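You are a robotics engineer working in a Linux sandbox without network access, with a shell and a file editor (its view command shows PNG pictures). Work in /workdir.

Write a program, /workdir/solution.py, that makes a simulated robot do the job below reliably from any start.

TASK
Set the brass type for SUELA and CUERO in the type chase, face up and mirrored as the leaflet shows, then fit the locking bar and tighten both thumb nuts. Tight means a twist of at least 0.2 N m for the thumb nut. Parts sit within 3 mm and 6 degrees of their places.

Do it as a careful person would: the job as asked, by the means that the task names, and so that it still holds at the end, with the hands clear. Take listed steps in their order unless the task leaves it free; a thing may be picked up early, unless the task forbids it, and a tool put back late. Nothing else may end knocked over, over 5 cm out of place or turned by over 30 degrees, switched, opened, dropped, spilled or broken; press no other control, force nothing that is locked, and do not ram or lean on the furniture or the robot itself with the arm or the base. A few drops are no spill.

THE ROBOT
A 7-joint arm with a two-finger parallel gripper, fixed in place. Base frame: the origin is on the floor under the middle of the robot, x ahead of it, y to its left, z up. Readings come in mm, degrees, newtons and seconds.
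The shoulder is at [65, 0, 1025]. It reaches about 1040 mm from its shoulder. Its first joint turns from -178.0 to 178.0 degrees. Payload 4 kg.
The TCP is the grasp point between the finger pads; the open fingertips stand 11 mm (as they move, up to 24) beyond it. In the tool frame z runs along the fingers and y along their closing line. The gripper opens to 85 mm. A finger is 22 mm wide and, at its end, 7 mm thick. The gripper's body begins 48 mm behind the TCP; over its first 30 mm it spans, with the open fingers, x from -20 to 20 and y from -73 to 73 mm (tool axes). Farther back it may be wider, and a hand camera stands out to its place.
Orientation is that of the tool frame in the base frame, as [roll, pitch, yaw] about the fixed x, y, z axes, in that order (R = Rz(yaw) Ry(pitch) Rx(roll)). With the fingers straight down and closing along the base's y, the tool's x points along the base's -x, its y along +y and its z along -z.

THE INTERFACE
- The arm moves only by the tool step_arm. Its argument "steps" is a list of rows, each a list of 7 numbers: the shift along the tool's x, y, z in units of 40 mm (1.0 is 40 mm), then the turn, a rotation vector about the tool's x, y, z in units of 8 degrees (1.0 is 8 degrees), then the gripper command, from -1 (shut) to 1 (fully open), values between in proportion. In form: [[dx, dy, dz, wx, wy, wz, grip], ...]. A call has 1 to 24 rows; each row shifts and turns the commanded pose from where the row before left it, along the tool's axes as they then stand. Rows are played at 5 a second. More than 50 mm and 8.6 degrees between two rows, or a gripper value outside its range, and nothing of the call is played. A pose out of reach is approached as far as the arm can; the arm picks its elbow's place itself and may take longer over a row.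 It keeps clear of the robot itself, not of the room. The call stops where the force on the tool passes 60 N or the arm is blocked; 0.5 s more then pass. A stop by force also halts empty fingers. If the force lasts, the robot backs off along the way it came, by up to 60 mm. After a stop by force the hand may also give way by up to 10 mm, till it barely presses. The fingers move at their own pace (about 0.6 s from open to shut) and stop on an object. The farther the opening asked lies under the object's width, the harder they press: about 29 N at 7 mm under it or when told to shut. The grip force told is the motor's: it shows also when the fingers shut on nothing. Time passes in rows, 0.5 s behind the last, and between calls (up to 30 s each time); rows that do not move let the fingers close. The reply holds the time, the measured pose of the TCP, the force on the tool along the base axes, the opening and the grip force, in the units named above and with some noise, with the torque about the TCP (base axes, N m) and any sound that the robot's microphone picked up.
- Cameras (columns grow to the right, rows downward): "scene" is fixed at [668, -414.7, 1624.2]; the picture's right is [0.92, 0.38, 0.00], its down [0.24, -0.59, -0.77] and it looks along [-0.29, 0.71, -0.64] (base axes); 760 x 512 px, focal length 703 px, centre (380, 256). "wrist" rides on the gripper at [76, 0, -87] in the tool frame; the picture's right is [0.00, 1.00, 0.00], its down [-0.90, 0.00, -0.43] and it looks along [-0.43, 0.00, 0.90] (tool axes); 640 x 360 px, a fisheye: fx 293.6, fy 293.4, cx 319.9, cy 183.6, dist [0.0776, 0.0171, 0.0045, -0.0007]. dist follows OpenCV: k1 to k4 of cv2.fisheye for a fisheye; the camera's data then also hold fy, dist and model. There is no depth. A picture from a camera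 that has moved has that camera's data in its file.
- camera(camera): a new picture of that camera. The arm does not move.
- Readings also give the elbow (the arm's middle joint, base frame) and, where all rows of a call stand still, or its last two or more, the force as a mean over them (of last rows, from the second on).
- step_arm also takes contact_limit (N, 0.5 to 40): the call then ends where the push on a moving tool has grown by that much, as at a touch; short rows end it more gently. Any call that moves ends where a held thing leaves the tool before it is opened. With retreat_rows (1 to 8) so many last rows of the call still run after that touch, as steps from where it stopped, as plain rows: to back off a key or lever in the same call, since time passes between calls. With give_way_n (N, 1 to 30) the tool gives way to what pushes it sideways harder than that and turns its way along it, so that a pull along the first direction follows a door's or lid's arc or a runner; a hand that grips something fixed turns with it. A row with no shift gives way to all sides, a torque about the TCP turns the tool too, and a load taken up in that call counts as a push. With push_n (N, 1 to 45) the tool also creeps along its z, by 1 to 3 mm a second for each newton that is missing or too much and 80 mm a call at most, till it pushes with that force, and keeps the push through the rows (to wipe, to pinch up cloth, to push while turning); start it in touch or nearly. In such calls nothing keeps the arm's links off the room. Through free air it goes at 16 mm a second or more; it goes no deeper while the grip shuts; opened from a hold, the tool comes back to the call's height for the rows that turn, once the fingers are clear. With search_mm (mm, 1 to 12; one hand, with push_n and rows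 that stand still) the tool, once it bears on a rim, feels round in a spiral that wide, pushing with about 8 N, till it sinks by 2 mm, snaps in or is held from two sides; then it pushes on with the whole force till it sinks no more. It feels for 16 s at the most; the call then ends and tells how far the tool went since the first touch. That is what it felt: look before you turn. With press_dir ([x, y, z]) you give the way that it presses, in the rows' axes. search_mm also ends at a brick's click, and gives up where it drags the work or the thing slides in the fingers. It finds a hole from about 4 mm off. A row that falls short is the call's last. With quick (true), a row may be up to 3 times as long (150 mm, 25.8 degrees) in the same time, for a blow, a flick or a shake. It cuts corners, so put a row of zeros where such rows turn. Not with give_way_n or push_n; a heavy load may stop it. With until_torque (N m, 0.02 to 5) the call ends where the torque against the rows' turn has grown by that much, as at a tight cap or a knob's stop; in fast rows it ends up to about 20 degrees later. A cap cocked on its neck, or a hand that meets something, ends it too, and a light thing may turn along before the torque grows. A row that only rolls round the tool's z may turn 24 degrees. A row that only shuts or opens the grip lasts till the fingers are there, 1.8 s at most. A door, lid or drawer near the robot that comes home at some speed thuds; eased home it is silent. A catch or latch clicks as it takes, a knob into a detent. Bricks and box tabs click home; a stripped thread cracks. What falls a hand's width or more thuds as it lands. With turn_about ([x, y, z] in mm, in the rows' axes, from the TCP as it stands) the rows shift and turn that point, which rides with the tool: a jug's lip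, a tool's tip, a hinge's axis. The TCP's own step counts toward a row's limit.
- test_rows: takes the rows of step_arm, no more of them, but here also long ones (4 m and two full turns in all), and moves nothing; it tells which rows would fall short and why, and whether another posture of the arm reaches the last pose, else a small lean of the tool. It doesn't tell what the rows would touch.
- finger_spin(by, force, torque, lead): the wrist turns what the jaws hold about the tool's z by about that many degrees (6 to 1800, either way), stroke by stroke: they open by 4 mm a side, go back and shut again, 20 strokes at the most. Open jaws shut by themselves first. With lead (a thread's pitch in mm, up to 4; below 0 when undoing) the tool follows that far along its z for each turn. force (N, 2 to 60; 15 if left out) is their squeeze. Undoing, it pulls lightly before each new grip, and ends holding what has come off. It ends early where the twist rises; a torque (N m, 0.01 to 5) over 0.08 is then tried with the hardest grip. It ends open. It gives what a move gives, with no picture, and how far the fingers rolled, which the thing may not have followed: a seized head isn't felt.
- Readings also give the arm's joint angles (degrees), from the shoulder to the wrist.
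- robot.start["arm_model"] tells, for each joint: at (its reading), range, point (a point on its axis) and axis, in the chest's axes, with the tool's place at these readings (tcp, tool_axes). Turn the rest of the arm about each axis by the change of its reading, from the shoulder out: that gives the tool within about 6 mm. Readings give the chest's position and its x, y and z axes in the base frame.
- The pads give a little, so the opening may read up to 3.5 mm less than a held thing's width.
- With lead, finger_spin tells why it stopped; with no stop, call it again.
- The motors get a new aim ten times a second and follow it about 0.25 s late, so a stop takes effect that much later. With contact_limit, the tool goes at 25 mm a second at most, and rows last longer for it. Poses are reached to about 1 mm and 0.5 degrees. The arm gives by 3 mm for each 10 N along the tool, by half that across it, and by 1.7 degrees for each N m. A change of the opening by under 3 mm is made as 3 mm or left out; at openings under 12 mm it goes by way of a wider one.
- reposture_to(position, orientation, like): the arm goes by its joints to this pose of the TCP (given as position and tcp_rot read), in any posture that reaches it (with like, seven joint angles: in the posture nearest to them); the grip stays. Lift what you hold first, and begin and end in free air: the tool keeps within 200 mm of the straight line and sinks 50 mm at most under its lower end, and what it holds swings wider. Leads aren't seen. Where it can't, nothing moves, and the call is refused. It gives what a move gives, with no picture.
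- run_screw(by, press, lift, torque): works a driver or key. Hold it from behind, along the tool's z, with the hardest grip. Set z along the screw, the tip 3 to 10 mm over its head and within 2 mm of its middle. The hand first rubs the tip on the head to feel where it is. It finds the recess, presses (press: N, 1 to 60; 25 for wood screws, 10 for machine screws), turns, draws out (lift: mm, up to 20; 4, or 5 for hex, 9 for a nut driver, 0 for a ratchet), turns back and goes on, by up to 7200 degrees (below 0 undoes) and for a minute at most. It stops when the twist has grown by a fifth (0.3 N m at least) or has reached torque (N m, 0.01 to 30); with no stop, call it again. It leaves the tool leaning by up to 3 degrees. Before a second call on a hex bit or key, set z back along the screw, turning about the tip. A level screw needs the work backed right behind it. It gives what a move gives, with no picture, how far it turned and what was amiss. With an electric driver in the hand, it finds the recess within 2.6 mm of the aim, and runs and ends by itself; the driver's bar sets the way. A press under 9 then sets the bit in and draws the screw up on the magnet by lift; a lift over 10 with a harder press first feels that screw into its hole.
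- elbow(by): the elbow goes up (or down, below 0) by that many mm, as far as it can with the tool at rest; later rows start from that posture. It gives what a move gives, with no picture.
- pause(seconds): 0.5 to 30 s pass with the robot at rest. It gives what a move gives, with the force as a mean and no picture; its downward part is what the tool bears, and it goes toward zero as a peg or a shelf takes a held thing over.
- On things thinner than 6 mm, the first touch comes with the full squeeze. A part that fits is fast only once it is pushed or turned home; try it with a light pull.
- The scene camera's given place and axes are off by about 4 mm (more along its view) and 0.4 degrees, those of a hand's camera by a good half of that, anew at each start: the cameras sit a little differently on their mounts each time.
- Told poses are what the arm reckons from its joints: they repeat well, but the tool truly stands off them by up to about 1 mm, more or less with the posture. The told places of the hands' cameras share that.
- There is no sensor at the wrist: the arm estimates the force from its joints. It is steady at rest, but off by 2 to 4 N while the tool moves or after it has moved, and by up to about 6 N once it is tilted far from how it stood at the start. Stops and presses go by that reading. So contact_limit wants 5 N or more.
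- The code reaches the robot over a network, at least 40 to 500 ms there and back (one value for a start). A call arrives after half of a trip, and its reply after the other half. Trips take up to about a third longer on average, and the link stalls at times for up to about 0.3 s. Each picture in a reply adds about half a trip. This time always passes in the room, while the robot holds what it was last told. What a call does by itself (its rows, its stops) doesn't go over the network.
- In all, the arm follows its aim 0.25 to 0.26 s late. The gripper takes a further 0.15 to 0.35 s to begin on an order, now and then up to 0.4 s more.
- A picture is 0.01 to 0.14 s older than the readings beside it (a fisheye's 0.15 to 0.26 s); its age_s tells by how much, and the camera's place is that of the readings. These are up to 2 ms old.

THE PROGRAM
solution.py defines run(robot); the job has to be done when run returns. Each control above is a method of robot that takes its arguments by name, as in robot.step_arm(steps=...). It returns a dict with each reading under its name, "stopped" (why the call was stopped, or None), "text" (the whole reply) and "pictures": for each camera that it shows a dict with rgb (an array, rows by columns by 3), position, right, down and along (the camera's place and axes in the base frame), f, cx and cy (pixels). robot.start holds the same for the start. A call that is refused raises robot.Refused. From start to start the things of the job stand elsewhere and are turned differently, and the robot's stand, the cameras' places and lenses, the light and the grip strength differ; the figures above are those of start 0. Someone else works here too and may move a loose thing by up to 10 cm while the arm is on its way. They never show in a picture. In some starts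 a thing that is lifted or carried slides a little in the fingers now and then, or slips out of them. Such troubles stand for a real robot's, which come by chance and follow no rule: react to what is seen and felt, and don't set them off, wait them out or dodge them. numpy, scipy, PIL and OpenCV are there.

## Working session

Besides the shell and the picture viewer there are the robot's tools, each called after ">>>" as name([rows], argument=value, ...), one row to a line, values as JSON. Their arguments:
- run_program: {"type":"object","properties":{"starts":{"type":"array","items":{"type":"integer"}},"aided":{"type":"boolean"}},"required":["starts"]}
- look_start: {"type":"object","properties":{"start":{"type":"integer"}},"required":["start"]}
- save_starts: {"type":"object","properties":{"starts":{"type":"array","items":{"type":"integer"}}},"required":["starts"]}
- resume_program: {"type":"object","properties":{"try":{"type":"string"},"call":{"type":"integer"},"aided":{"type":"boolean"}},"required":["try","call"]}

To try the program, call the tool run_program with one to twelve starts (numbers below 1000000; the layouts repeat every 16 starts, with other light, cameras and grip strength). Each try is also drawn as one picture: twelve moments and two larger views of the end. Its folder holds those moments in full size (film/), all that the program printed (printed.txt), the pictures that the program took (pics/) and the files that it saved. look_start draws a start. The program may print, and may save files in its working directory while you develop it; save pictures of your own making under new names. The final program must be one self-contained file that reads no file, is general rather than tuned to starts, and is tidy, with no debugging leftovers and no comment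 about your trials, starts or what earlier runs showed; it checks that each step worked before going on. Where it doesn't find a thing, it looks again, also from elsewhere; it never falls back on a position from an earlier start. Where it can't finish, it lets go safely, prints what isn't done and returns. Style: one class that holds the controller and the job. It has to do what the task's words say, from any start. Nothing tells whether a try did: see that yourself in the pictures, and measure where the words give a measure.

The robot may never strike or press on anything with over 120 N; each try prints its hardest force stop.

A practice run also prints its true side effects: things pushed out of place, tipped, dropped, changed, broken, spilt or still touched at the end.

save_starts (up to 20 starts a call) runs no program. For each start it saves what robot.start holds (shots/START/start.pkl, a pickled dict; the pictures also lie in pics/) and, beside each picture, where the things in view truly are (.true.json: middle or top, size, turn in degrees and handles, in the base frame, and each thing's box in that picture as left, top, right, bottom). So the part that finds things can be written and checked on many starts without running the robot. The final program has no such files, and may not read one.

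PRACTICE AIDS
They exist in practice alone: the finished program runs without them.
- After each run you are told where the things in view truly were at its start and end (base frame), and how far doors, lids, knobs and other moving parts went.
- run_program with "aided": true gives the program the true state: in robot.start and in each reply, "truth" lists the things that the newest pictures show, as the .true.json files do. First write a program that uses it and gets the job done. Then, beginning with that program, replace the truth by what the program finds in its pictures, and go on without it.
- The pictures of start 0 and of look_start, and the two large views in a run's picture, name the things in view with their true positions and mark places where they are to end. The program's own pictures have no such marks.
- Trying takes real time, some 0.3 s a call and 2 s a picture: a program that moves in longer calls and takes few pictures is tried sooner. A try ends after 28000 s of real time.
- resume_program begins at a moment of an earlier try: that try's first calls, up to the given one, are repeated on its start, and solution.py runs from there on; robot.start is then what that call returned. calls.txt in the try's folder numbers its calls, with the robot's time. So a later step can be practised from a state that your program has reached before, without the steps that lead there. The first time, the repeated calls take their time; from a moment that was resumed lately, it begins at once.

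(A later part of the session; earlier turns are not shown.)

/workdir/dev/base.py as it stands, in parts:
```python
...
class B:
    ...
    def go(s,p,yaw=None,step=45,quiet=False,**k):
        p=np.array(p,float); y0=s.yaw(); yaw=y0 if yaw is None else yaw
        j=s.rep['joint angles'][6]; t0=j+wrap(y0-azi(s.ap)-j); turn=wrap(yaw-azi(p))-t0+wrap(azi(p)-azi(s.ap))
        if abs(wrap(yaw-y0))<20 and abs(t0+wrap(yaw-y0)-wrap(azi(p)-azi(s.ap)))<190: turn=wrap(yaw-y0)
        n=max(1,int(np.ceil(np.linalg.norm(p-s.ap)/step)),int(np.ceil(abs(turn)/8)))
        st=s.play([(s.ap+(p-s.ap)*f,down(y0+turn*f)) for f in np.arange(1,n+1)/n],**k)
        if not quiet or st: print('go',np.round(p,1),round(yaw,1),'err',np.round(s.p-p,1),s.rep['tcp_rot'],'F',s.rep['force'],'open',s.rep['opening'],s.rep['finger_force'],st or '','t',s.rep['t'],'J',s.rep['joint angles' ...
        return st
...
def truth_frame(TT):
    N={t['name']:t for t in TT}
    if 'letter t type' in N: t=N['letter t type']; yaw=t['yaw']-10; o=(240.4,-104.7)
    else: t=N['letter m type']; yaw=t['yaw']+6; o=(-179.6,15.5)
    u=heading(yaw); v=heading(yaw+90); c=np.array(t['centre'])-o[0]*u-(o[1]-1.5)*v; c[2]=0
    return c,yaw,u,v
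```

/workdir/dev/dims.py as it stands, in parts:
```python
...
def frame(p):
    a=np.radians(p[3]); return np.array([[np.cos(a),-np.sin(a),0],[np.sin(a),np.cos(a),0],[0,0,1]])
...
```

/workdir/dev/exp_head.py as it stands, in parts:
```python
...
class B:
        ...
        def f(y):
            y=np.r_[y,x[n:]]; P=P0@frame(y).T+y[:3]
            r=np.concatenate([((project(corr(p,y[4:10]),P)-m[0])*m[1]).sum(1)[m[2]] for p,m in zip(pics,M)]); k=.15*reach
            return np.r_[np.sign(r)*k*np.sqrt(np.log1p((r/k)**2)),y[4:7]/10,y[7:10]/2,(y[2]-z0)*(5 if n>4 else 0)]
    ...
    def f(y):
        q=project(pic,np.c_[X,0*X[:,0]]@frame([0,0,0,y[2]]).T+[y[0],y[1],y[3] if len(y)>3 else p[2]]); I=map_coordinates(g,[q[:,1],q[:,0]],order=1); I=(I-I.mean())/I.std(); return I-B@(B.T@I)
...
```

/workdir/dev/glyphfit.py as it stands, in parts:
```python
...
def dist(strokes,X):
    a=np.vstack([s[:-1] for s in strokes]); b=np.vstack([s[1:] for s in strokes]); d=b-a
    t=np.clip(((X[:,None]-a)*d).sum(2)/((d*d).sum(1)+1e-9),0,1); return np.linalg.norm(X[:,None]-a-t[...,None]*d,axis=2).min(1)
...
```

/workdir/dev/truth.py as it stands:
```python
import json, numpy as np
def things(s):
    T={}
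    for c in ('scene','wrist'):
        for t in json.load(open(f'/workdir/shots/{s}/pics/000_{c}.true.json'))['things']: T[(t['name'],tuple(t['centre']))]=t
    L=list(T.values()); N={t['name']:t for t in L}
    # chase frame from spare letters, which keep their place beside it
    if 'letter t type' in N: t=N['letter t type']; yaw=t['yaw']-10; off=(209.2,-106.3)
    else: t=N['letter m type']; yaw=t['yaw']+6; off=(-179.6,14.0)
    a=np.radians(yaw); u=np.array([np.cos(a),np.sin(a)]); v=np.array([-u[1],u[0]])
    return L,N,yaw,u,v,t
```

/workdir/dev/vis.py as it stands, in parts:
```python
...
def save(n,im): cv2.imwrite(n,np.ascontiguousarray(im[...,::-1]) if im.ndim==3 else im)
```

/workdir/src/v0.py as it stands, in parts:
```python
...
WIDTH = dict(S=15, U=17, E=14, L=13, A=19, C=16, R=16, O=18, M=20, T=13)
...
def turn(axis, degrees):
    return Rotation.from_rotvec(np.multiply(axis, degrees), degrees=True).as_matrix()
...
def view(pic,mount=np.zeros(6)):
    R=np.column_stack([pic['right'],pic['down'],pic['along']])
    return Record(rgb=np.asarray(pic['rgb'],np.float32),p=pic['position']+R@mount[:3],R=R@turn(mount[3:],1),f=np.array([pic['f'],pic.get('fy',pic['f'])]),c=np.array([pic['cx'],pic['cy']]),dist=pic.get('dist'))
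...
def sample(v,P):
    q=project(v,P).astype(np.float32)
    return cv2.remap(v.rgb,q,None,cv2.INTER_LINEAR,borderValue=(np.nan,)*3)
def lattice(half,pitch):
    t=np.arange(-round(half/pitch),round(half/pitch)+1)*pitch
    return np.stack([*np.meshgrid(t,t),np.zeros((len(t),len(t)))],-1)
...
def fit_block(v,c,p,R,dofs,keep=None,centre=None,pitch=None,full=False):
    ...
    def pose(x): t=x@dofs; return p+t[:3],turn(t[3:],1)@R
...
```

```bash
cd /workdir; cat > /tmp/t2.py <<'E'
import sys,pickle; sys.path.insert(0,'/workdir/src'); sys.path.insert(0,'/workdir/dev')
from v0 import *
import v0
from vis import save
np.set_printoptions(suppress=True,precision=2,linewidth=200)
D=dict(pickle.load(open('runs/007_start7/log.pkl','rb'))); mount=np.array([2.95,-0.8,1.24,-0.2,0.42,-0.25])
st=D['start']; v=view(st['pictures']['wrist']); Rt=Rotation.from_euler('xyz',st['tcp_rot'],degrees=True).as_matrix(); Rc=Rt.T@v.R; pc=Rt.T@(v.p-st['position']); print(Rc,pc)
ims=[]
for rel in (1.0,1.5,2.0):
  v0.RELIEF=rel
  for n in ('helds','ins','heldu','inu','heldl','inl'):
    c=n[-1].upper(); pic=D[n]['pictures']['wrist']; v=view(pic); R=v.R@Rc.T; p=v.p-R@pc; v=view(pic,mount)
    off=11-WIDTH[c]/2+1.5; p0=p+R@[-off,0,24.4]; R0=R@np.diag([-1,1,-1])
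    dofs=np.array([[*R[:,0],0,0,0],[*R[:,2],0,0,0],[0,0,0,*(4*R[:,1])]])
    keep=lambda P:abs((P-p)@R[:,1])<8.3
    out=[]; t0=time.time()
    for dx in (-4,0,4):
        for a in (-20,0,20):
            out.append(fit_block(v,c,p0+dx*R[:,0],turn(R[:,1],a)@R0,dofs,keep,centre=p0,full=True))
    out.sort(key=lambda o:-o[1]); (pp,RR),sc,im=out[0]
    print(rel,n,(pp-p0)@R,'pitch',np.round(Rotation.from_matrix(RR@R0.T).as_rotvec(degrees=True)@R[:,1],1),np.array([o[1] for o in out]),round(time.time()-t0,2))
    (pp,RR),sc=fit_block(v,c,p0,R0,dofs[:1],keep); print('      x only',(pp-p0)@R,round(sc,3))
    ims.append(cv2.resize(np.clip(128+im*35,0,255).astype(np.uint8),(500,250),interpolation=cv2.INTER_CUBIC))
ims=ims[6:12]
save('dev/v.png',np.vstack([np.hstack(ims[i:i+2]) for i in range(0,len(ims),2)]))
E
python /tmp/t2.py
```

```text
[[ 0.   -0.9  -0.43]
 [ 1.    0.    0.  ]
 [-0.   -0.43  0.9 ]] [ 75.8    0.87 -86.3 ]
1.0 helds [ 45.05  -0.01 -49.99] pitch 27.1 [0.88 0.87 0.83 0.83 0.83 0.7  0.52 0.51 0.4 ] 0.41
      x only [ 0.24 -0.    0.  ] 0.809
1.0 ins [ 45.94  -0.   -50.97] pitch 26.6 [0.88 0.87 0.84 0.83 0.83 0.71 0.54 0.48 0.43] 0.42
      x only [ 0.15 -0.   -0.  ] 0.81
1.0 heldu [-16.42   0.    19.75] pitch 6.0 [0.65 0.62 0.58 0.53 0.51 0.5  0.42 0.4  0.31] 0.3
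      x only [-0.77 -0.   -0.  ] 0.526
1.0 inu [-0.89 -0.   -3.88] pitch -20.9 [0.7  0.65 0.5  0.47 0.46 0.44 0.38 0.34 0.3 ] 0.33
      x only [-1.07  0.    0.  ] 0.444
1.0 heldl [ 29.3    0.   -35.14] pitch -24.8 [0.73 0.72 0.71 0.7  0.67 0.65 0.63 0.6  0.56] 0.48
      x only [-1.17  0.   -0.  ] 0.717
1.0 inl [-5.34 -0.    4.58] pitch -0.1 [0.8  0.76 0.74 0.68 0.66 0.62 0.57 0.53 0.42] 0.43
      x only [-1.25  0.   -0.  ] 0.786
1.5 helds [ 40.93  -0.01 -45.5 ] pitch 24.0 [0.87 0.86 0.83 0.83 0.82 0.76 0.48 0.48 0.4 ] 0.41
      x only [-0.14  0.   -0.  ] 0.813
1.5 ins [ 33.6   -0.   -37.18] pitch 25.4 [0.86 0.85 0.84 0.83 0.83 0.75 0.53 0.44 0.42] 0.43
      x only [-0.23  0.    0.  ] 0.815
1.5 heldu [-21.89   0.    25.83] pitch 3.8 [0.65 0.63 0.57 0.52 0.52 0.5  0.48 0.39 0.38] 0.33
      x only [-1.08 -0.   -0.  ] 0.536
1.5 inu [-0.59 -0.   -4.2 ] pitch -20.6 [0.7  0.64 0.5  0.48 0.48 0.45 0.37 0.32 0.29] 0.34
      x only [-1.21  0.    0.  ] 0.457
1.5 heldl [ 29.53   0.   -35.62] pitch -24.8 [0.73 0.73 0.72 0.69 0.68 0.67 0.66 0.63 0.57] 0.44
      x only [-1.21  0.   -0.  ] 0.714
1.5 inl [-6.49 -0.    5.94] pitch 0.6 [0.79 0.73 0.72 0.69 0.65 0.63 0.57 0.57 0.48] 0.37
      x only [-1.29  0.   -0.  ] 0.775
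2.0 helds [ 17.47  -0.   -19.04] pitch 18.1 [0.87 0.86 0.82 0.82 0.82 0.75 0.45 0.43 0.39] 0.32
      x only [-0.46  0.   -0.  ] 0.811
2.0 ins [ 22.58  -0.   -24.69] pitch 21.3 [0.86 0.85 0.82 0.82 0.82 0.75 0.53 0.42 0.39] 0.39
      x only [-0.54  0.    0.  ] 0.814
2.0 heldu [-27.89   0.    33.45] pitch 5.2 [0.65 0.63 0.57 0.54 0.53 0.51 0.49 0.37 0.37] 0.33
      x only [-1.3 -0.  -0. ] 0.542
2.0 inu [ 0.05 -0.   -4.96] pitch -20.7 [0.69 0.65 0.48 0.48 0.46 0.44 0.44 0.28 0.28] 0.35
      x only [-1.35  0.    0.  ] 0.465
2.0 heldl [-6.   -0.    6.39] pitch 5.6 [0.74 0.73 0.73 0.71 0.69 0.68 0.67 0.62 0.57] 0.44
      x only [-1.24  0.   -0.  ] 0.705
2.0 inl [-8.41 -0.    8.03] pitch 0.2 [0.79 0.79 0.73 0.7  0.69 0.65 0.62 0.59 0.57] 0.43
      x only [-1.31  0.   -0.  ] 0.763
```

View /workdir/dev/v.png

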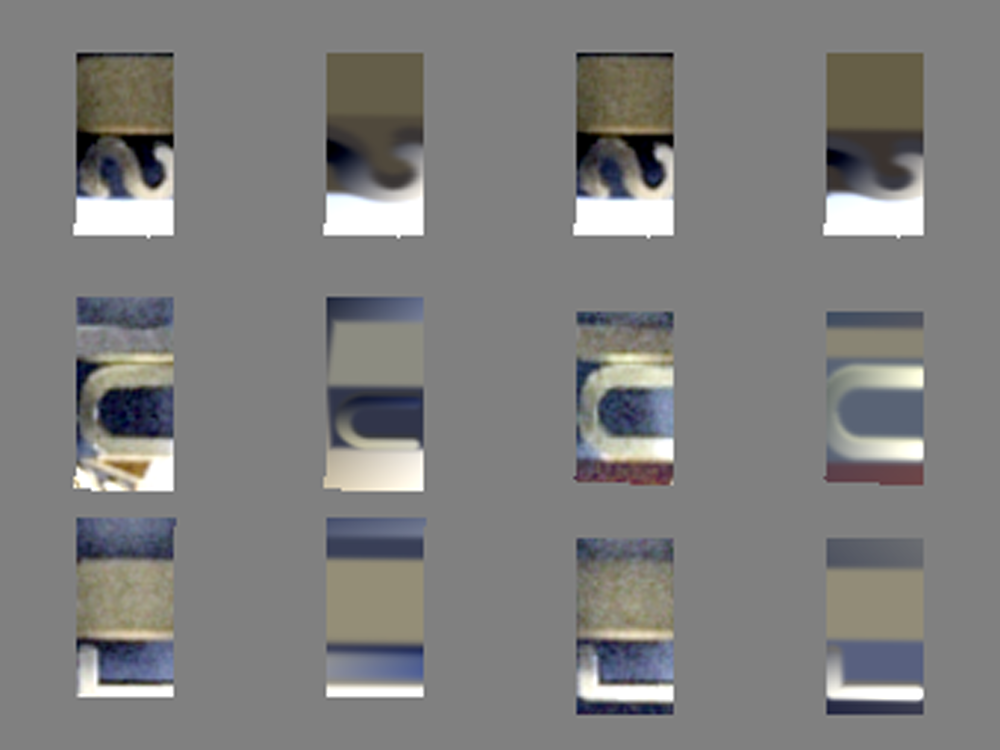

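```bash
cd /workdir; cat > /tmp/t3.py <<'E'
import sys,pickle; sys.path.insert(0,'/workdir/src'); sys.path.insert(0,'/workdir/dev')
from v0 import *
from vis import save
from truth import things
from base import truth_frame
np.set_printoptions(suppress=True,precision=3,linewidth=200)
def free(v,c,white=None):
    g=lattice(480,2); im=sample(v,c+g); L=np.log(cv2.GaussianBlur(np.nan_to_num(im),(0,0),1)+3)
    if white is None:
        r=np.hypot(g[...,0],g[...,1]); white=np.median(L[(r>110)&(r<170)&np.isfinite(im[...,0])],0)
    D=L-white; lum=D.mean(2); chroma=np.linalg.norm(cv2.GaussianBlur(D-lum[...,None],(0,0),1.5),axis=2)
    rough=cv2.morphologyEx(lum,cv2.MORPH_GRADIENT,np.ones((3,3)))
    return np.nan_to_num(im).astype(np.uint8),lum,chroma,rough
ims=[];ims2=[]
for s in range(16):
    st=pickle.load(open(f'shots/{s}/start.pkl','rb')); v=view(st['pictures']['scene']); c,yaw,u,vv=truth_frame(things(s)[0]); c[2]=740
    im,lum,ch,ro=free(v,c); ok=(abs(lum)<.45)&(ch<.04)&(ro<.07)
    o=im.copy(); o[ok]=o[ok]*.5+[0,0,127]; ims.append(o[::-1])
save('dev/v.png',np.vstack([np.hstack(ims[i:i+4]) for i in range(0,16,4)]))
E
python /tmp/t3.py
```

```text
(no output)
```

View /workdir/dev/v.png

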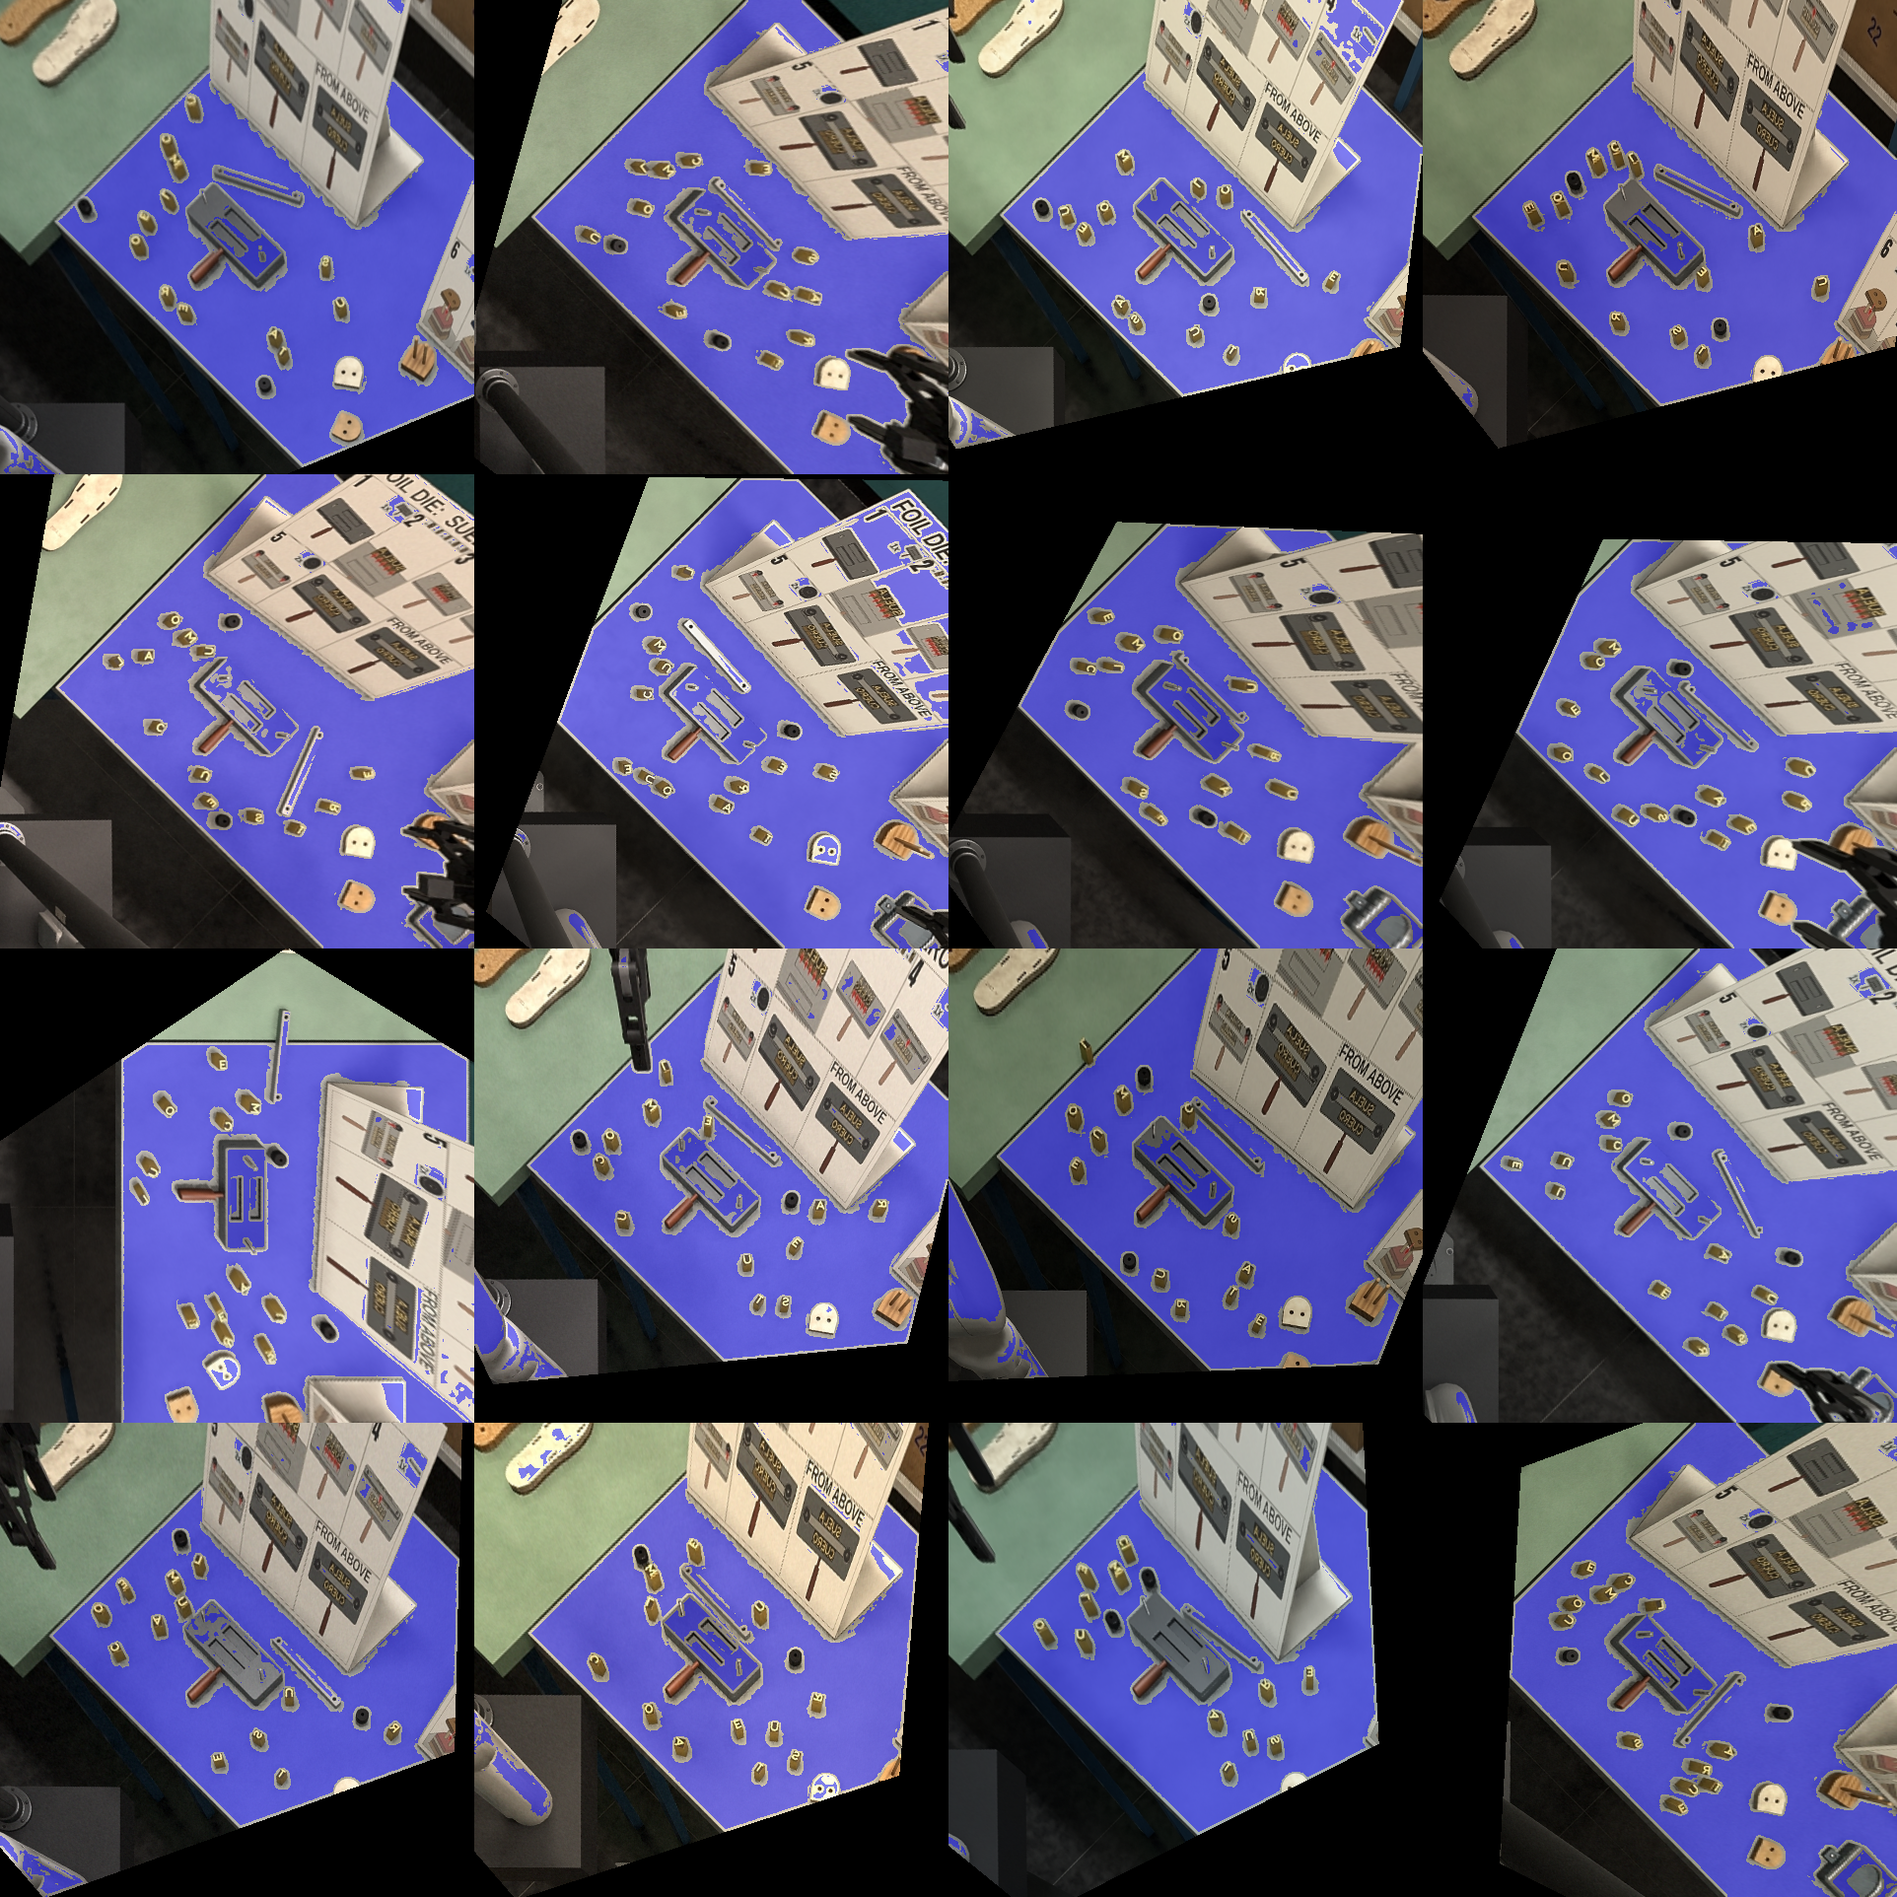

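```bash
cd /workdir; cat > src/main.py <<'E'
"""Set SUELA and CUERO in the type chase, fit the locking bar and tighten both thumb nuts.

Lengths are in mm and angles in degrees. A thing is a record with its kind, the middle p of its
body and its axes R in the base frame. The chase's x runs along its rows, its y away from its handle.
"""
import itertools
from types import SimpleNamespace as Record

import cv2
import numpy as np
from scipy import ndimage
from scipy.optimize import least_squares
from scipy.spatial.transform import Rotation
from scipy.special import ndtr

X, Y, Z = np.eye(3)

# The robot.
SHOULDER = np.array([65., 0., 1025.])
TOOL_LENGTH = 310           # from the wrist's middle to the TCP
REACH = 718                 # from the shoulder to the wrist's middle
TIP = 24                    # from the TCP to the tips of nearly shut fingers
BENCH_GUESS = 740           # where the search for the bench's height begins
CARRY = 92                  # height of the TCP over the bench on its ways

# The chase and its parts.
ROWS = [Record(word="SUELA", y=19., half=40.5), Record(word="CUERO", y=-19., half=41.9)]
POCKET_HALF_WIDTH, POCKET_DEPTH = 10.55, 7.
STUD_X, STUD_HEIGHT = 80., 22.
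WIDTH = dict(S=15, U=17, E=14, L=13, A=19, C=16, R=16, O=18, M=20, T=13)
SIZE = {kind: np.array(size, float) for kind, size in dict(
    {char: (width, 20, 23) for char, width in WIDTH.items()},
    chase=(200, 80, 19), bar=(186, 16, 9), nut=(26, 26, 15)).items()}
RELIEF, STROKE = 1.5, 1.52  # height and half width of a letter's raised stroke
TWIST = 0.3                 # N m on each thumb nut

CORNERS = np.array(list(itertools.product((-.5, .5), repeat=3)))
ON_LEVEL = np.array([[1, 0, 0, 0, 0, 0], [0, 1, 0, 0, 0, 0], [0, 0, 0, 0, 0, 1.]])


def turn(axis, degrees):
    return Rotation.from_rotvec(np.multiply(axis, degrees), degrees=True).as_matrix()


def turn_between(first, second):
    return Rotation.from_matrix(first.T @ second).as_rotvec(degrees=True)


def bearing(vector):
    return np.degrees(np.arctan2(vector[1], vector[0]))


def wrap(degrees):
    return (degrees + 180) % 360 - 180


def unit(vector):
    return vector / np.linalg.norm(vector, axis=-1, keepdims=True)


def at_height(point, z):
    return np.array([point[0], point[1], z])


def hand_axes(heading, pitch=0, roll=0):
    """Fingers down and the camera toward the heading; a pitch swings the fingertips that way."""
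    return turn(Z, heading) @ turn(Y, -pitch) @ turn(X, 180 + roll)


def lattice(half, pitch):
    ticks = np.arange(-round(half / pitch), round(half / pitch) + 1) * pitch
    x, y = np.meshgrid(ticks, ticks)
    return np.stack([x, y, 0 * x], -1)


def arc(x, y, a, b, start, end):
    angles = np.radians(np.linspace(start, end, 40))
    return list(zip(x + a * np.cos(angles), y + b * np.sin(angles)))


STROKES = {
    "S": [arc(0, 3.5, 4.7, 3.5, 26, 270) + arc(0, -3.5, 4.7, 3.5, 90, -154)],
    "U": [[(-5.8, 7)] + arc(0, -1.9, 5.8, 5.1, 180, 360) + [(5.8, 7)]],
    "E": [[(4.3, 7), (-4.3, 7), (-4.3, -7), (4.3, -7)], [(-4.3, 0), (2.2, 0)]],
    "L": [[(-3.9, 7), (-3.9, -7), (3.9, -7)]],
    "A": [[(-6.6, -6.9), (0, 6.9), (6.6, -6.9)], [(-4.5, -2.7), (4.5, -2.7)]],
    "C": [arc(.9, 0, 6, 7, 46, 314)],
    "R": [[(-5.1, -7), (-5.1, 7)] + arc(0, 3.2, 5.1, 3.8, 90, -90) + [(-5.1, -.6)], [(0, -.6), (5.1, -7)]],
    "O": [arc(0, 0, 6.2, 7, 0, 360)],
    "M": [[(-7.5, -7), (-7.5, 7), (0, -2.6), (7.5, 7), (7.5, -7)]],
    "T": [[(-3.4, 7), (3.4, 7)], [(0, 7), (0, -7)]],
}


class TypeSetter:
    """The arm's controller, its eyes and the job. A step that fails raises RuntimeError."""

    def __init__(self, robot):
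        self.robot = robot
        self.gap = 85.
        self.held = None            # the thing in the fingers, with its pose in the tool frame
        self.read(robot.start, anew=True)
        self.mount = np.zeros(6)    # shift and turn of the wrist camera from its told place
        self.level = BENCH_GUESS
        self.chase = None
        self.loose = []             # parts that lie about
        self.fitted = []            # parts in the chase, with their poses in its frame
        self.white = {}
        self.glyphs = {char: self.draw_glyph(strokes) for char, strokes in STROKES.items()}
        self.outlines = self.draw_outlines()

    # ------------------------------------------------------------------ the arm

    def read(self, reply, anew=False):
        """Take in a reply; anew, the commanded pose is taken to be the measured one."""
        self.reply = reply
        self.p = np.array(reply["position"], float)
        self.R = Rotation.from_euler("xyz", reply["tcp_rot"], degrees=True).as_matrix()
        if anew or np.linalg.norm(self.p - self.aim) > 4:
            self.aim, self.aim_R = self.p, self.R
        else:
            self.aim = self.aim + .2 * (self.p - self.aim)
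            self.aim_R = self.aim_R @ turn(turn_between(self.aim_R, self.R), .5)
        if self.held and reply["opening"] < self.held.width - 4:
            kind, self.held = self.held.kind, None
            raise RuntimeError(f"{kind} slipped out of the fingers")

    def play(self, path, **options):
        """Go through the poses of a path; tell whether a touch ended the move."""
        for first in range(0, len(path), 24):
            rows = []
            for p, R in path[first:first + 24]:
                rows.append(np.r_[(p - self.aim) @ self.aim_R / 40, turn_between(self.aim_R, R) / 8,
                                  self.gap / 42.5 - 1].tolist())
                self.aim, self.aim_R = p, R
            reply = self.robot.step_arm(steps=rows, **options)
            self.read(reply, anew=bool(reply["stopped"]) or "push_n" in options)
            if reply["stopped"]:
                if not options:
                    raise RuntimeError(reply["stopped"])
                return True
        return False

    def glide(self, p, R=None, step=None, **options):
        """Go straight to a pose."""
        start, start_R = self.aim, self.aim_R
        spin = turn_between(start_R, start_R if R is None else R)
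        step = step or (25 if self.held else 45)
        count = int(np.ceil(max(np.linalg.norm(p - start) / step, np.linalg.norm(spin) / 7, 1)))
        return self.play([(start + (p - start) * share, start_R @ turn(spin, share))
                          for share in np.arange(1, count + 1) / count], **options)

    def feel(self, p, R=None, step=1.5, limit=6):
        """Creep to a pose; tell whether the tool touched something on its way."""
        return self.glide(p, R, step, contact_limit=limit)

    def grip(self, gap):
        self.gap = gap
        self.play([(self.aim, self.aim_R)])

    def rise(self):
        if self.aim[2] < self.level + CARRY - 2:
            self.glide(at_height(self.aim, self.level + CARRY), step=15)

    @staticmethod
    def wrist(p, R):
        """The wrist's place from the shoulder, and the last joint's angle, at a pose."""
        arm = p - TOOL_LENGTH * R[:, 2] - SHOULDER
        return arm, wrap(bearing(R[:, 0]) - bearing(arm))

    def reachable(self, p, R):
        arm, twist = self.wrist(at_height(p, max(p[2], self.level + CARRY)), R)
        return np.linalg.norm(arm) < REACH and np.hypot(*arm[:2]) > 255 and abs(twist) < 163

    def travel(self, p, R):
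        """Go to a pose over the tops of things; the hand turns at the end that is nearer to the robot."""
        self.rise()
        over = at_height(p, max(p[2], self.level + CARRY))
        (arm, twist), (goal_arm, goal_twist) = self.wrist(self.aim, self.aim_R), self.wrist(over, R)
        joints = self.reply["joint angles"]
        if abs(goal_twist - twist) > 20 or abs(joints[2]) > 25 or joints[1] < -10:
            hub = min(arm, goal_arm, key=lambda a: np.hypot(*a[:2]))
            azimuth = bearing(hub)
            hub = at_height(SHOULDER + hub * min(1, 620 / np.hypot(*hub[:2])), max(over[2], self.aim[2]))
            self.glide(hub, hand_axes(azimuth + twist))
            angles = Rotation.from_matrix(hand_axes(azimuth + goal_twist)).as_euler("xyz", degrees=True)
            self.read(self.robot.reposture_to(position=hub.tolist(), orientation=angles.tolist(),
                                              like=[float(azimuth), 30, 0, 90, 0, 60, float(goal_twist)]), anew=True)
        self.glide(over, R)
        if p[2] < over[2] - 1:
            self.glide(p, R, step=15)
        if np.linalg.norm(self.p - p) > 6:
            raise RuntimeError("the arm fell short of its goal")

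    # ------------------------------------------------------------------ pictures

    def make_view(self, picture, name):
        """A picture with its camera, and the boxes that hide things in it."""
        gap, tip = self.reply["opening"], TIP - 13 * (self.reply["opening"] / 85) ** 3
        fingers = [(self.p + self.R @ [0, side * (gap / 2 + reach), tip - back - 40], self.R, np.array(size))
                   for side in (-1, 1) for reach, back, size in ((4, 0, (22, 8, 80)), (18, 24, (28, 36, 80)))]
        view = Record(name=name, rgb=np.asarray(picture["rgb"], np.float32), dist=picture.get("dist"),
                      told=np.array(picture["position"], float), fingers=fingers,
                      told_R=np.column_stack([picture["right"], picture["down"], picture["along"]]),
                      focal=np.array([picture["f"], picture.get("fy", picture["f"])]),
                      middle=np.array([picture["cx"], picture["cy"]]))
        return self.mounted(view, self.mount if name == "wrist" else np.zeros(6))

    @staticmethod
    def mounted(view, mount):
        view.p, view.R = view.told + view.told_R @ mount[:3], view.told_R @ turn(mount[3:], 1)
        return view

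    def look(self, name="wrist"):
        self.read(self.robot.pause(seconds=.5))
        return self.make_view(self.robot.camera(camera=name)["pictures"][name], name)

    @staticmethod
    def project(view, points):
        local = (points - view.p) @ view.R
        if view.dist is None:
            return view.middle + view.focal * local[..., :2] / np.maximum(local[..., 2:], 1)
        radius = np.hypot(local[..., :1], local[..., 1:2]) + 1e-9
        angle = np.arctan2(radius, local[..., 2:])
        bent = angle * np.polyval([*view.dist[::-1], 1], angle ** 2)
        return view.middle + view.focal * local[..., :2] * bent / radius

    def sample(self, view, points):
        """The colours at a grid of points; NaN outside the picture."""
        pixels = self.project(view, points).astype(np.float32)
        return cv2.remap(view.rgb, pixels, None, cv2.INTER_LINEAR, borderValue=(np.nan,) * 3)

    @staticmethod
    def hidden(view, points, boxes, margin=1.5):
        """Which points lie behind any of the boxes (middle, axes, size)."""
        behind = np.zeros(points.shape[:-1], bool)
        for p, R, size in boxes:
            eye, rays, half = (view.p - p) @ R, (points - view.p) @ R + 1e-9, size / 2 + margin
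            ends = np.stack([(-half - eye) / rays, (half - eye) / rays])
            behind |= ends.min(0).max(-1) < np.minimum(ends.max(0).min(-1), 1)
        return behind

    def tint(self, view, points):
        """Log colours at a grid of points, relative to the bare bench; unseen points are black."""
        colours = cv2.GaussianBlur(np.nan_to_num(self.sample(view, points)), (0, 0), .8)
        if view.name not in self.white:
            ring = lattice(170, 5)
            radius = np.linalg.norm(ring, axis=-1)
            around = self.sample(view, at_height(self.chase.p, self.level) + ring)[(radius > 110) & (radius < 170)]
            self.white[view.name] = np.nanmedian(around, 0)
        return np.log((colours + 3) / (self.white[view.name] + 3))

    # ------------------------------------------------------------------ the bench

    def bare_bench(self, view):
        """Where on the map the picture shows bare bench."""
        tint = self.tint(view, at_height(self.map_middle, self.level) + lattice(520, 2.5))
        light = tint.mean(2)
        hue = np.linalg.norm(cv2.GaussianBlur(tint - light[..., None], (0, 0), 1.5), axis=2)
        rough = cv2.morphologyEx(light, cv2.MORPH_GRADIENT, np.ones((3, 3)))
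        bare = ndimage.binary_opening((abs(light) < .5) & (hue < .04) & (rough < .08), np.ones((3, 3)))
        labels, count = ndimage.label(bare)
        return labels == 1 + np.argmax(np.bincount(labels.ravel(), minlength=count + 2)[1:])

    def map_bench(self, view):
        """Add a picture to the map that tells how far a place lies off the open bench."""
        self.bench = self.bench | self.bare_bench(view)
        near = ndimage.binary_fill_holes(ndimage.distance_transform_edt(~self.bench) < 20)
        self.off_bench = 2.5 * ndimage.distance_transform_edt(ndimage.distance_transform_edt(near) < 20)

    def on_map(self, chart, points):
        cells = (np.atleast_2d(points) - self.map_middle + 520) / 2.5
        return ndimage.map_coordinates(chart, [cells[:, 1], cells[:, 0]], order=1, mode="nearest")

    def overhang(self, points):
        """How far points reach over whatever stands behind the work."""
        return self.on_map(self.off_bench, points) * ((np.atleast_2d(points) - self.map_middle) @ self.back > 60)

    # ------------------------------------------------------------------ chase, bar and nuts: by their outlines

    @staticmethod
    def draw_outlines():
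        """Per kind, rows of: a point on a top edge, its outward normal and the depth of the wall under it."""
        def box(y, half_x, half_y, outward, wall, corner):
            for side in (-1, 1):
                for x in np.linspace(corner - half_x, half_x - corner, int(half_x / 3.5)):
                    yield x, y + side * half_y, 0, side * outward, wall
                for across in np.linspace(corner - half_y, half_y - corner, max(4, int(half_y / 3))):
                    yield side * half_x, y + across, side * outward, 0, wall

        def ring(x, radius, outward, wall, count):
            for angle in np.arange(count) * 2 * np.pi / count:
                cos, sin = np.cos(angle), np.sin(angle)
                yield x + radius * cos, radius * sin, outward * cos, outward * sin, wall

        edges = dict(
            chase=[box(0, 100, 40, 1, 18, 8)] + [box(r.y, r.half, POCKET_HALF_WIDTH, -1, 6, 4) for r in ROWS],
            bar=[box(0, 93, 8, 1, 9, 4)] + [ring(x, 4.2, -1, 9, 10) for x in (-STUD_X, STUD_X)],
            nut=[ring(0, 12.8, 1, 15, 28), ring(0, 3.3, -1, 15, 8)])
        return {kind: np.insert([row for part in parts for row in part], [2, 4], [SIZE[kind][2] / 2, 0], axis=1)
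                for kind, parts in edges.items()}

    def search_outline(self, view, kind, middle, half, count=1, pitch=2.):
        """The likeliest poses of a chase, bar or nut on the bench round a place."""
        height = SIZE[kind][2]
        grid = at_height(middle, self.level + height) + lattice(half, pitch)
        colours = np.log(cv2.GaussianBlur(np.nan_to_num(self.sample(view, grid)), (0, 0), .7) + 3)
        light = colours.mean(2)
        edges = np.tanh(np.hypot(*np.gradient(light)) / .05)
        stencil = lattice(130, pitch)
        x, y = stencil[..., 0], stencil[..., 1]
        offsets = stencil[..., None, :2] - self.outlines[kind][:, :2]
        normals = self.outlines[kind][:, 3:5]
        across, along = (offsets * normals).sum(-1), (offsets * normals[:, ::-1] * [1, -1]).sum(-1)
        drawing = (np.exp(-.5 * (across / pitch) ** 2) * (abs(along) < 4)).max(-1)
        if kind == "chase":
            red = np.clip(3 * (colours[..., 0] - colours[..., 1]) - .6, 0, 1)
            handle = 2. * ((abs(x) < 8) & (y < -55) & (y > -125))
            layers, yaws, box = [(edges, drawing), (red, handle)], range(0, 360, 3), (abs(x) < 112) & (y < 52)
        elif kind == "bar":
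            layers, yaws, box = [(edges, drawing)], range(0, 180, 2), (abs(x) < 103) & (abs(y) < 20)
        else:
            dark = np.clip(ndimage.percentile_filter(light, 70, int(50 / pitch)) - light, 0, .6)
            layers, yaws, box = [(dark, 1. * (np.hypot(x, y) < 13))], [0], np.hypot(x, y) < 24
        kernels = [np.float32((pattern - pattern[box].mean()) * box) for _, pattern in layers]
        best, best_yaw = np.full(light.shape, -np.inf), np.zeros(light.shape)
        for yaw in yaws:
            spin = cv2.getRotationMatrix2D((len(x) // 2,) * 2, -yaw, 1)
            score = sum(cv2.filter2D(np.float32(layer), -1, cv2.warpAffine(kernel, spin, x.shape),
                                     borderType=cv2.BORDER_CONSTANT) for (layer, _), kernel in zip(layers, kernels))
            best_yaw[score > best] = yaw
            best = np.maximum(best, score)
        peaks = np.argwhere(best == ndimage.maximum_filter(best, int(25 / pitch)))
        peaks = sorted(map(tuple, peaks), key=lambda cell: -best[cell])[:count]
        return [Record(kind=kind, p=grid[cell] - height / 2 * Z, R=turn(Z, best_yaw[cell])) for cell in peaks]

    def find_edges(self, view, thing, reach, boxes):
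        """Where a thing's edges lie in a picture, within reach pixels of where its pose puts them.

        Returns the pixels, the edges' normals there, which were found and which were in sight."""
        outline, up = self.outlines[thing.kind], thing.R[:, 2]
        points, normals = thing.p + outline[:, :3] @ thing.R.T, outline[:, 3:6] @ thing.R.T
        pixels = self.project(view, points)
        along = unit(self.project(view, points + np.cross(up, normals)) - pixels)
        across = along[:, ::-1] * [-1, 1]

        def offset(shift):
            return ((self.project(view, points + shift) - pixels) * across).sum(1, keepdims=True)

        across *= np.sign(offset(normals))
        bevel = offset(-.3 * normals)
        foot = np.maximum(np.maximum(offset(-outline[:, 6:] * up), offset(-.3 * up)), 0)
        steps = np.arange(-reach - 4, reach + 4.01, .25)
        length = 1 if thing.kind == "nut" else 3
        spots = (pixels[:, None, None] + steps[:, None, None] * across[:, None, None]
                 + np.arange(-length, length + 1)[:, None] * along[:, None, None])
        profiles = ndimage.map_coordinates(view.rgb.mean(2), [spots[..., 1], spots[..., 0]], order=1, cval=np.nan)
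        window = np.arange(-4, 4.01, .25)
        top, beyond = ndtr(bevel - window), ndtr(window - foot)
        shapes = np.linalg.qr(np.stack([top + .25 * (1 - top - beyond), beyond + 1e-3 * window], 2))[0]
        cuts = np.lib.stride_tricks.sliding_window_view(profiles.mean(2), len(window), axis=1)
        spread = cuts.var(2) * len(window)
        score = (spread - (cuts ** 2).sum(2) + ((cuts @ shapes) ** 2).sum(2)) / (spread + 9 * len(window))
        seen = np.isfinite(score).all(1) & ~self.hidden(view, points, view.fingers + boxes)
        score = np.nan_to_num(score)
        peak = score.argmax(1).clip(1, score.shape[1] - 2)
        before, best, after = (score[np.arange(len(peak)), peak + k] for k in (-1, 0, 1))
        shift = (peak + np.clip(.5 * (before - after) / (before - 2 * best + after - 1e-9), -1, 1)) * .25 - reach
        return pixels + shift[:, None] * across, across, seen & (best > .55) & (abs(shift) < reach - .3), seen

    @staticmethod
    def shifted(thing, motion):
        return Record(kind=thing.kind, p=thing.p + motion[:3], R=turn(motion[3:], 1) @ thing.R)

    def fit_outline(self, views, thing, reaches=(6, 4, 2, 2), freedom=ON_LEVEL, boxes=(), calibrate=False):
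        """Fit a thing's pose to its edges, and the camera's mount with it if asked.

        The result's score is the share of the edges in sight that lie where they should."""
        points, free = self.outlines[thing.kind][:, :3], len(freedom)
        values = np.r_[np.zeros(free), self.mount if calibrate else []]

        def misses(trial):
            posed = self.shifted(thing, trial[:free] @ freedom)
            placed = posed.p + points @ posed.R.T
            seeing = [self.mounted(view, trial[free:]) if calibrate else view for view in views]
            return np.concatenate([((self.project(view, placed) - pixels) * across).sum(1)[found]
                                   for view, (pixels, across, found, _) in zip(seeing, edges)])

        def costs(trial):
            miss, scale = misses(trial), .2 * reach
            return np.r_[np.sign(miss) * scale * np.sqrt(np.log1p((miss / scale) ** 2)), trial / 30]

        for reach in reaches:
            now = self.shifted(thing, values[:free] @ freedom)
            edges = [self.find_edges(view, now, reach, list(boxes)) for view in views]
            values = least_squares(costs, values, max_nfev=30).x
        result = self.shifted(thing, values[:free] @ freedom)
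        result.score = (abs(misses(values)) < 1).sum() / max(sum(seen.sum() for *_, seen in edges), len(points) / 4)
        result.mount = values[free:]
        return result

    # ------------------------------------------------------------------ type: by a drawing of the block

    @staticmethod
    def draw_glyph(strokes):
        """The distance from the mirrored glyph's edge, ten cells to the millimetre."""
        sheet = np.full((301, 301), 255, np.uint8)
        lines = [np.int32(np.rint((np.array(stroke) * [-10, 10] + 150) * 8)) for stroke in strokes]
        cv2.polylines(sheet, lines, False, 0, shift=3)
        return cv2.distanceTransform(sheet, cv2.DIST_L2, cv2.DIST_MASK_PRECISE) / 10 - STROKE

    def glyph_distance(self, char, points):
        cells = [points[..., 1] * 10 + 150, points[..., 0] * 10 + 150]
        return ndimage.map_coordinates(self.glyphs[char], cells, order=1, mode="nearest")

    def draw_block(self, block, eye, axes, rays, blur):
        """How much of each ray falls on the stroke, its flank, the block's three near faces and the ground."""
        def cover(corners):
            hull = corners[cv2.convexHull(np.float32(corners), returnPoints=False)[:, 0]]
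            normals = (np.roll(hull, -1, 0) - hull)[:, ::-1] * [1, -1]
            normals /= np.linalg.norm(normals, axis=1, keepdims=True) + 1e-9
            return ndtr(((normals * hull).sum(1) - rays[:, :2] @ normals.T).min(1) / blur)

        size = SIZE[block.kind]
        corners = (block.p + (CORNERS * (size - RELIEF * Z) - RELIEF / 2 * Z) @ block.R.T - eye) @ axes
        corners = corners[:, :2] / corners[:, 2:] * rays[0, 2]
        eye, local = (eye - block.p) @ block.R, rays @ axes.T @ block.R
        facing = abs(eye) > size / 2
        body = cover(corners)
        faces = np.array([cover(corners[CORNERS[:, k] * eye[k] >= 0]) * facing[k] for k in range(3)])
        faces *= body / (faces.sum(0) + 1e-6)
        depths = [self.glyph_distance(block.kind, eye + local * (size[2] / 2 - down - eye[2]) / local[:, 2:])
                  for down in (0, RELIEF / 2, RELIEF)]
        stroke, raised = (ndtr(-depth / blur) * (eye[2] > size[2] / 2) for depth in (depths[0], np.min(depths, 0)))
        return np.column_stack([stroke, raised - stroke, *(faces * (1 - raised)), (1 - body) * (1 - raised)])

    def fit_blocks(self, view, guesses, freedom=ON_LEVEL * [1, 1, 1, 4, 4, 4], boxes=(), face_only=False):
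        """Fit guessed blocks to the same patch of a picture, each region with a free colour; the best comes first."""
        middle = np.mean([guess.p for guess in guesses], 0)
        distance, forward = np.linalg.norm(middle - view.p), unit(middle - view.p)
        right = unit(np.cross(view.R[:, 1], forward))
        axes = np.column_stack([right, np.cross(forward, right), forward])
        pixel = distance / view.focal[0]
        rays = lattice(24, max(pixel, .5)) + distance * Z
        colours, rays = self.sample(view, view.p + rays @ axes.T).reshape(-1, 3), rays.reshape(-1, 3)
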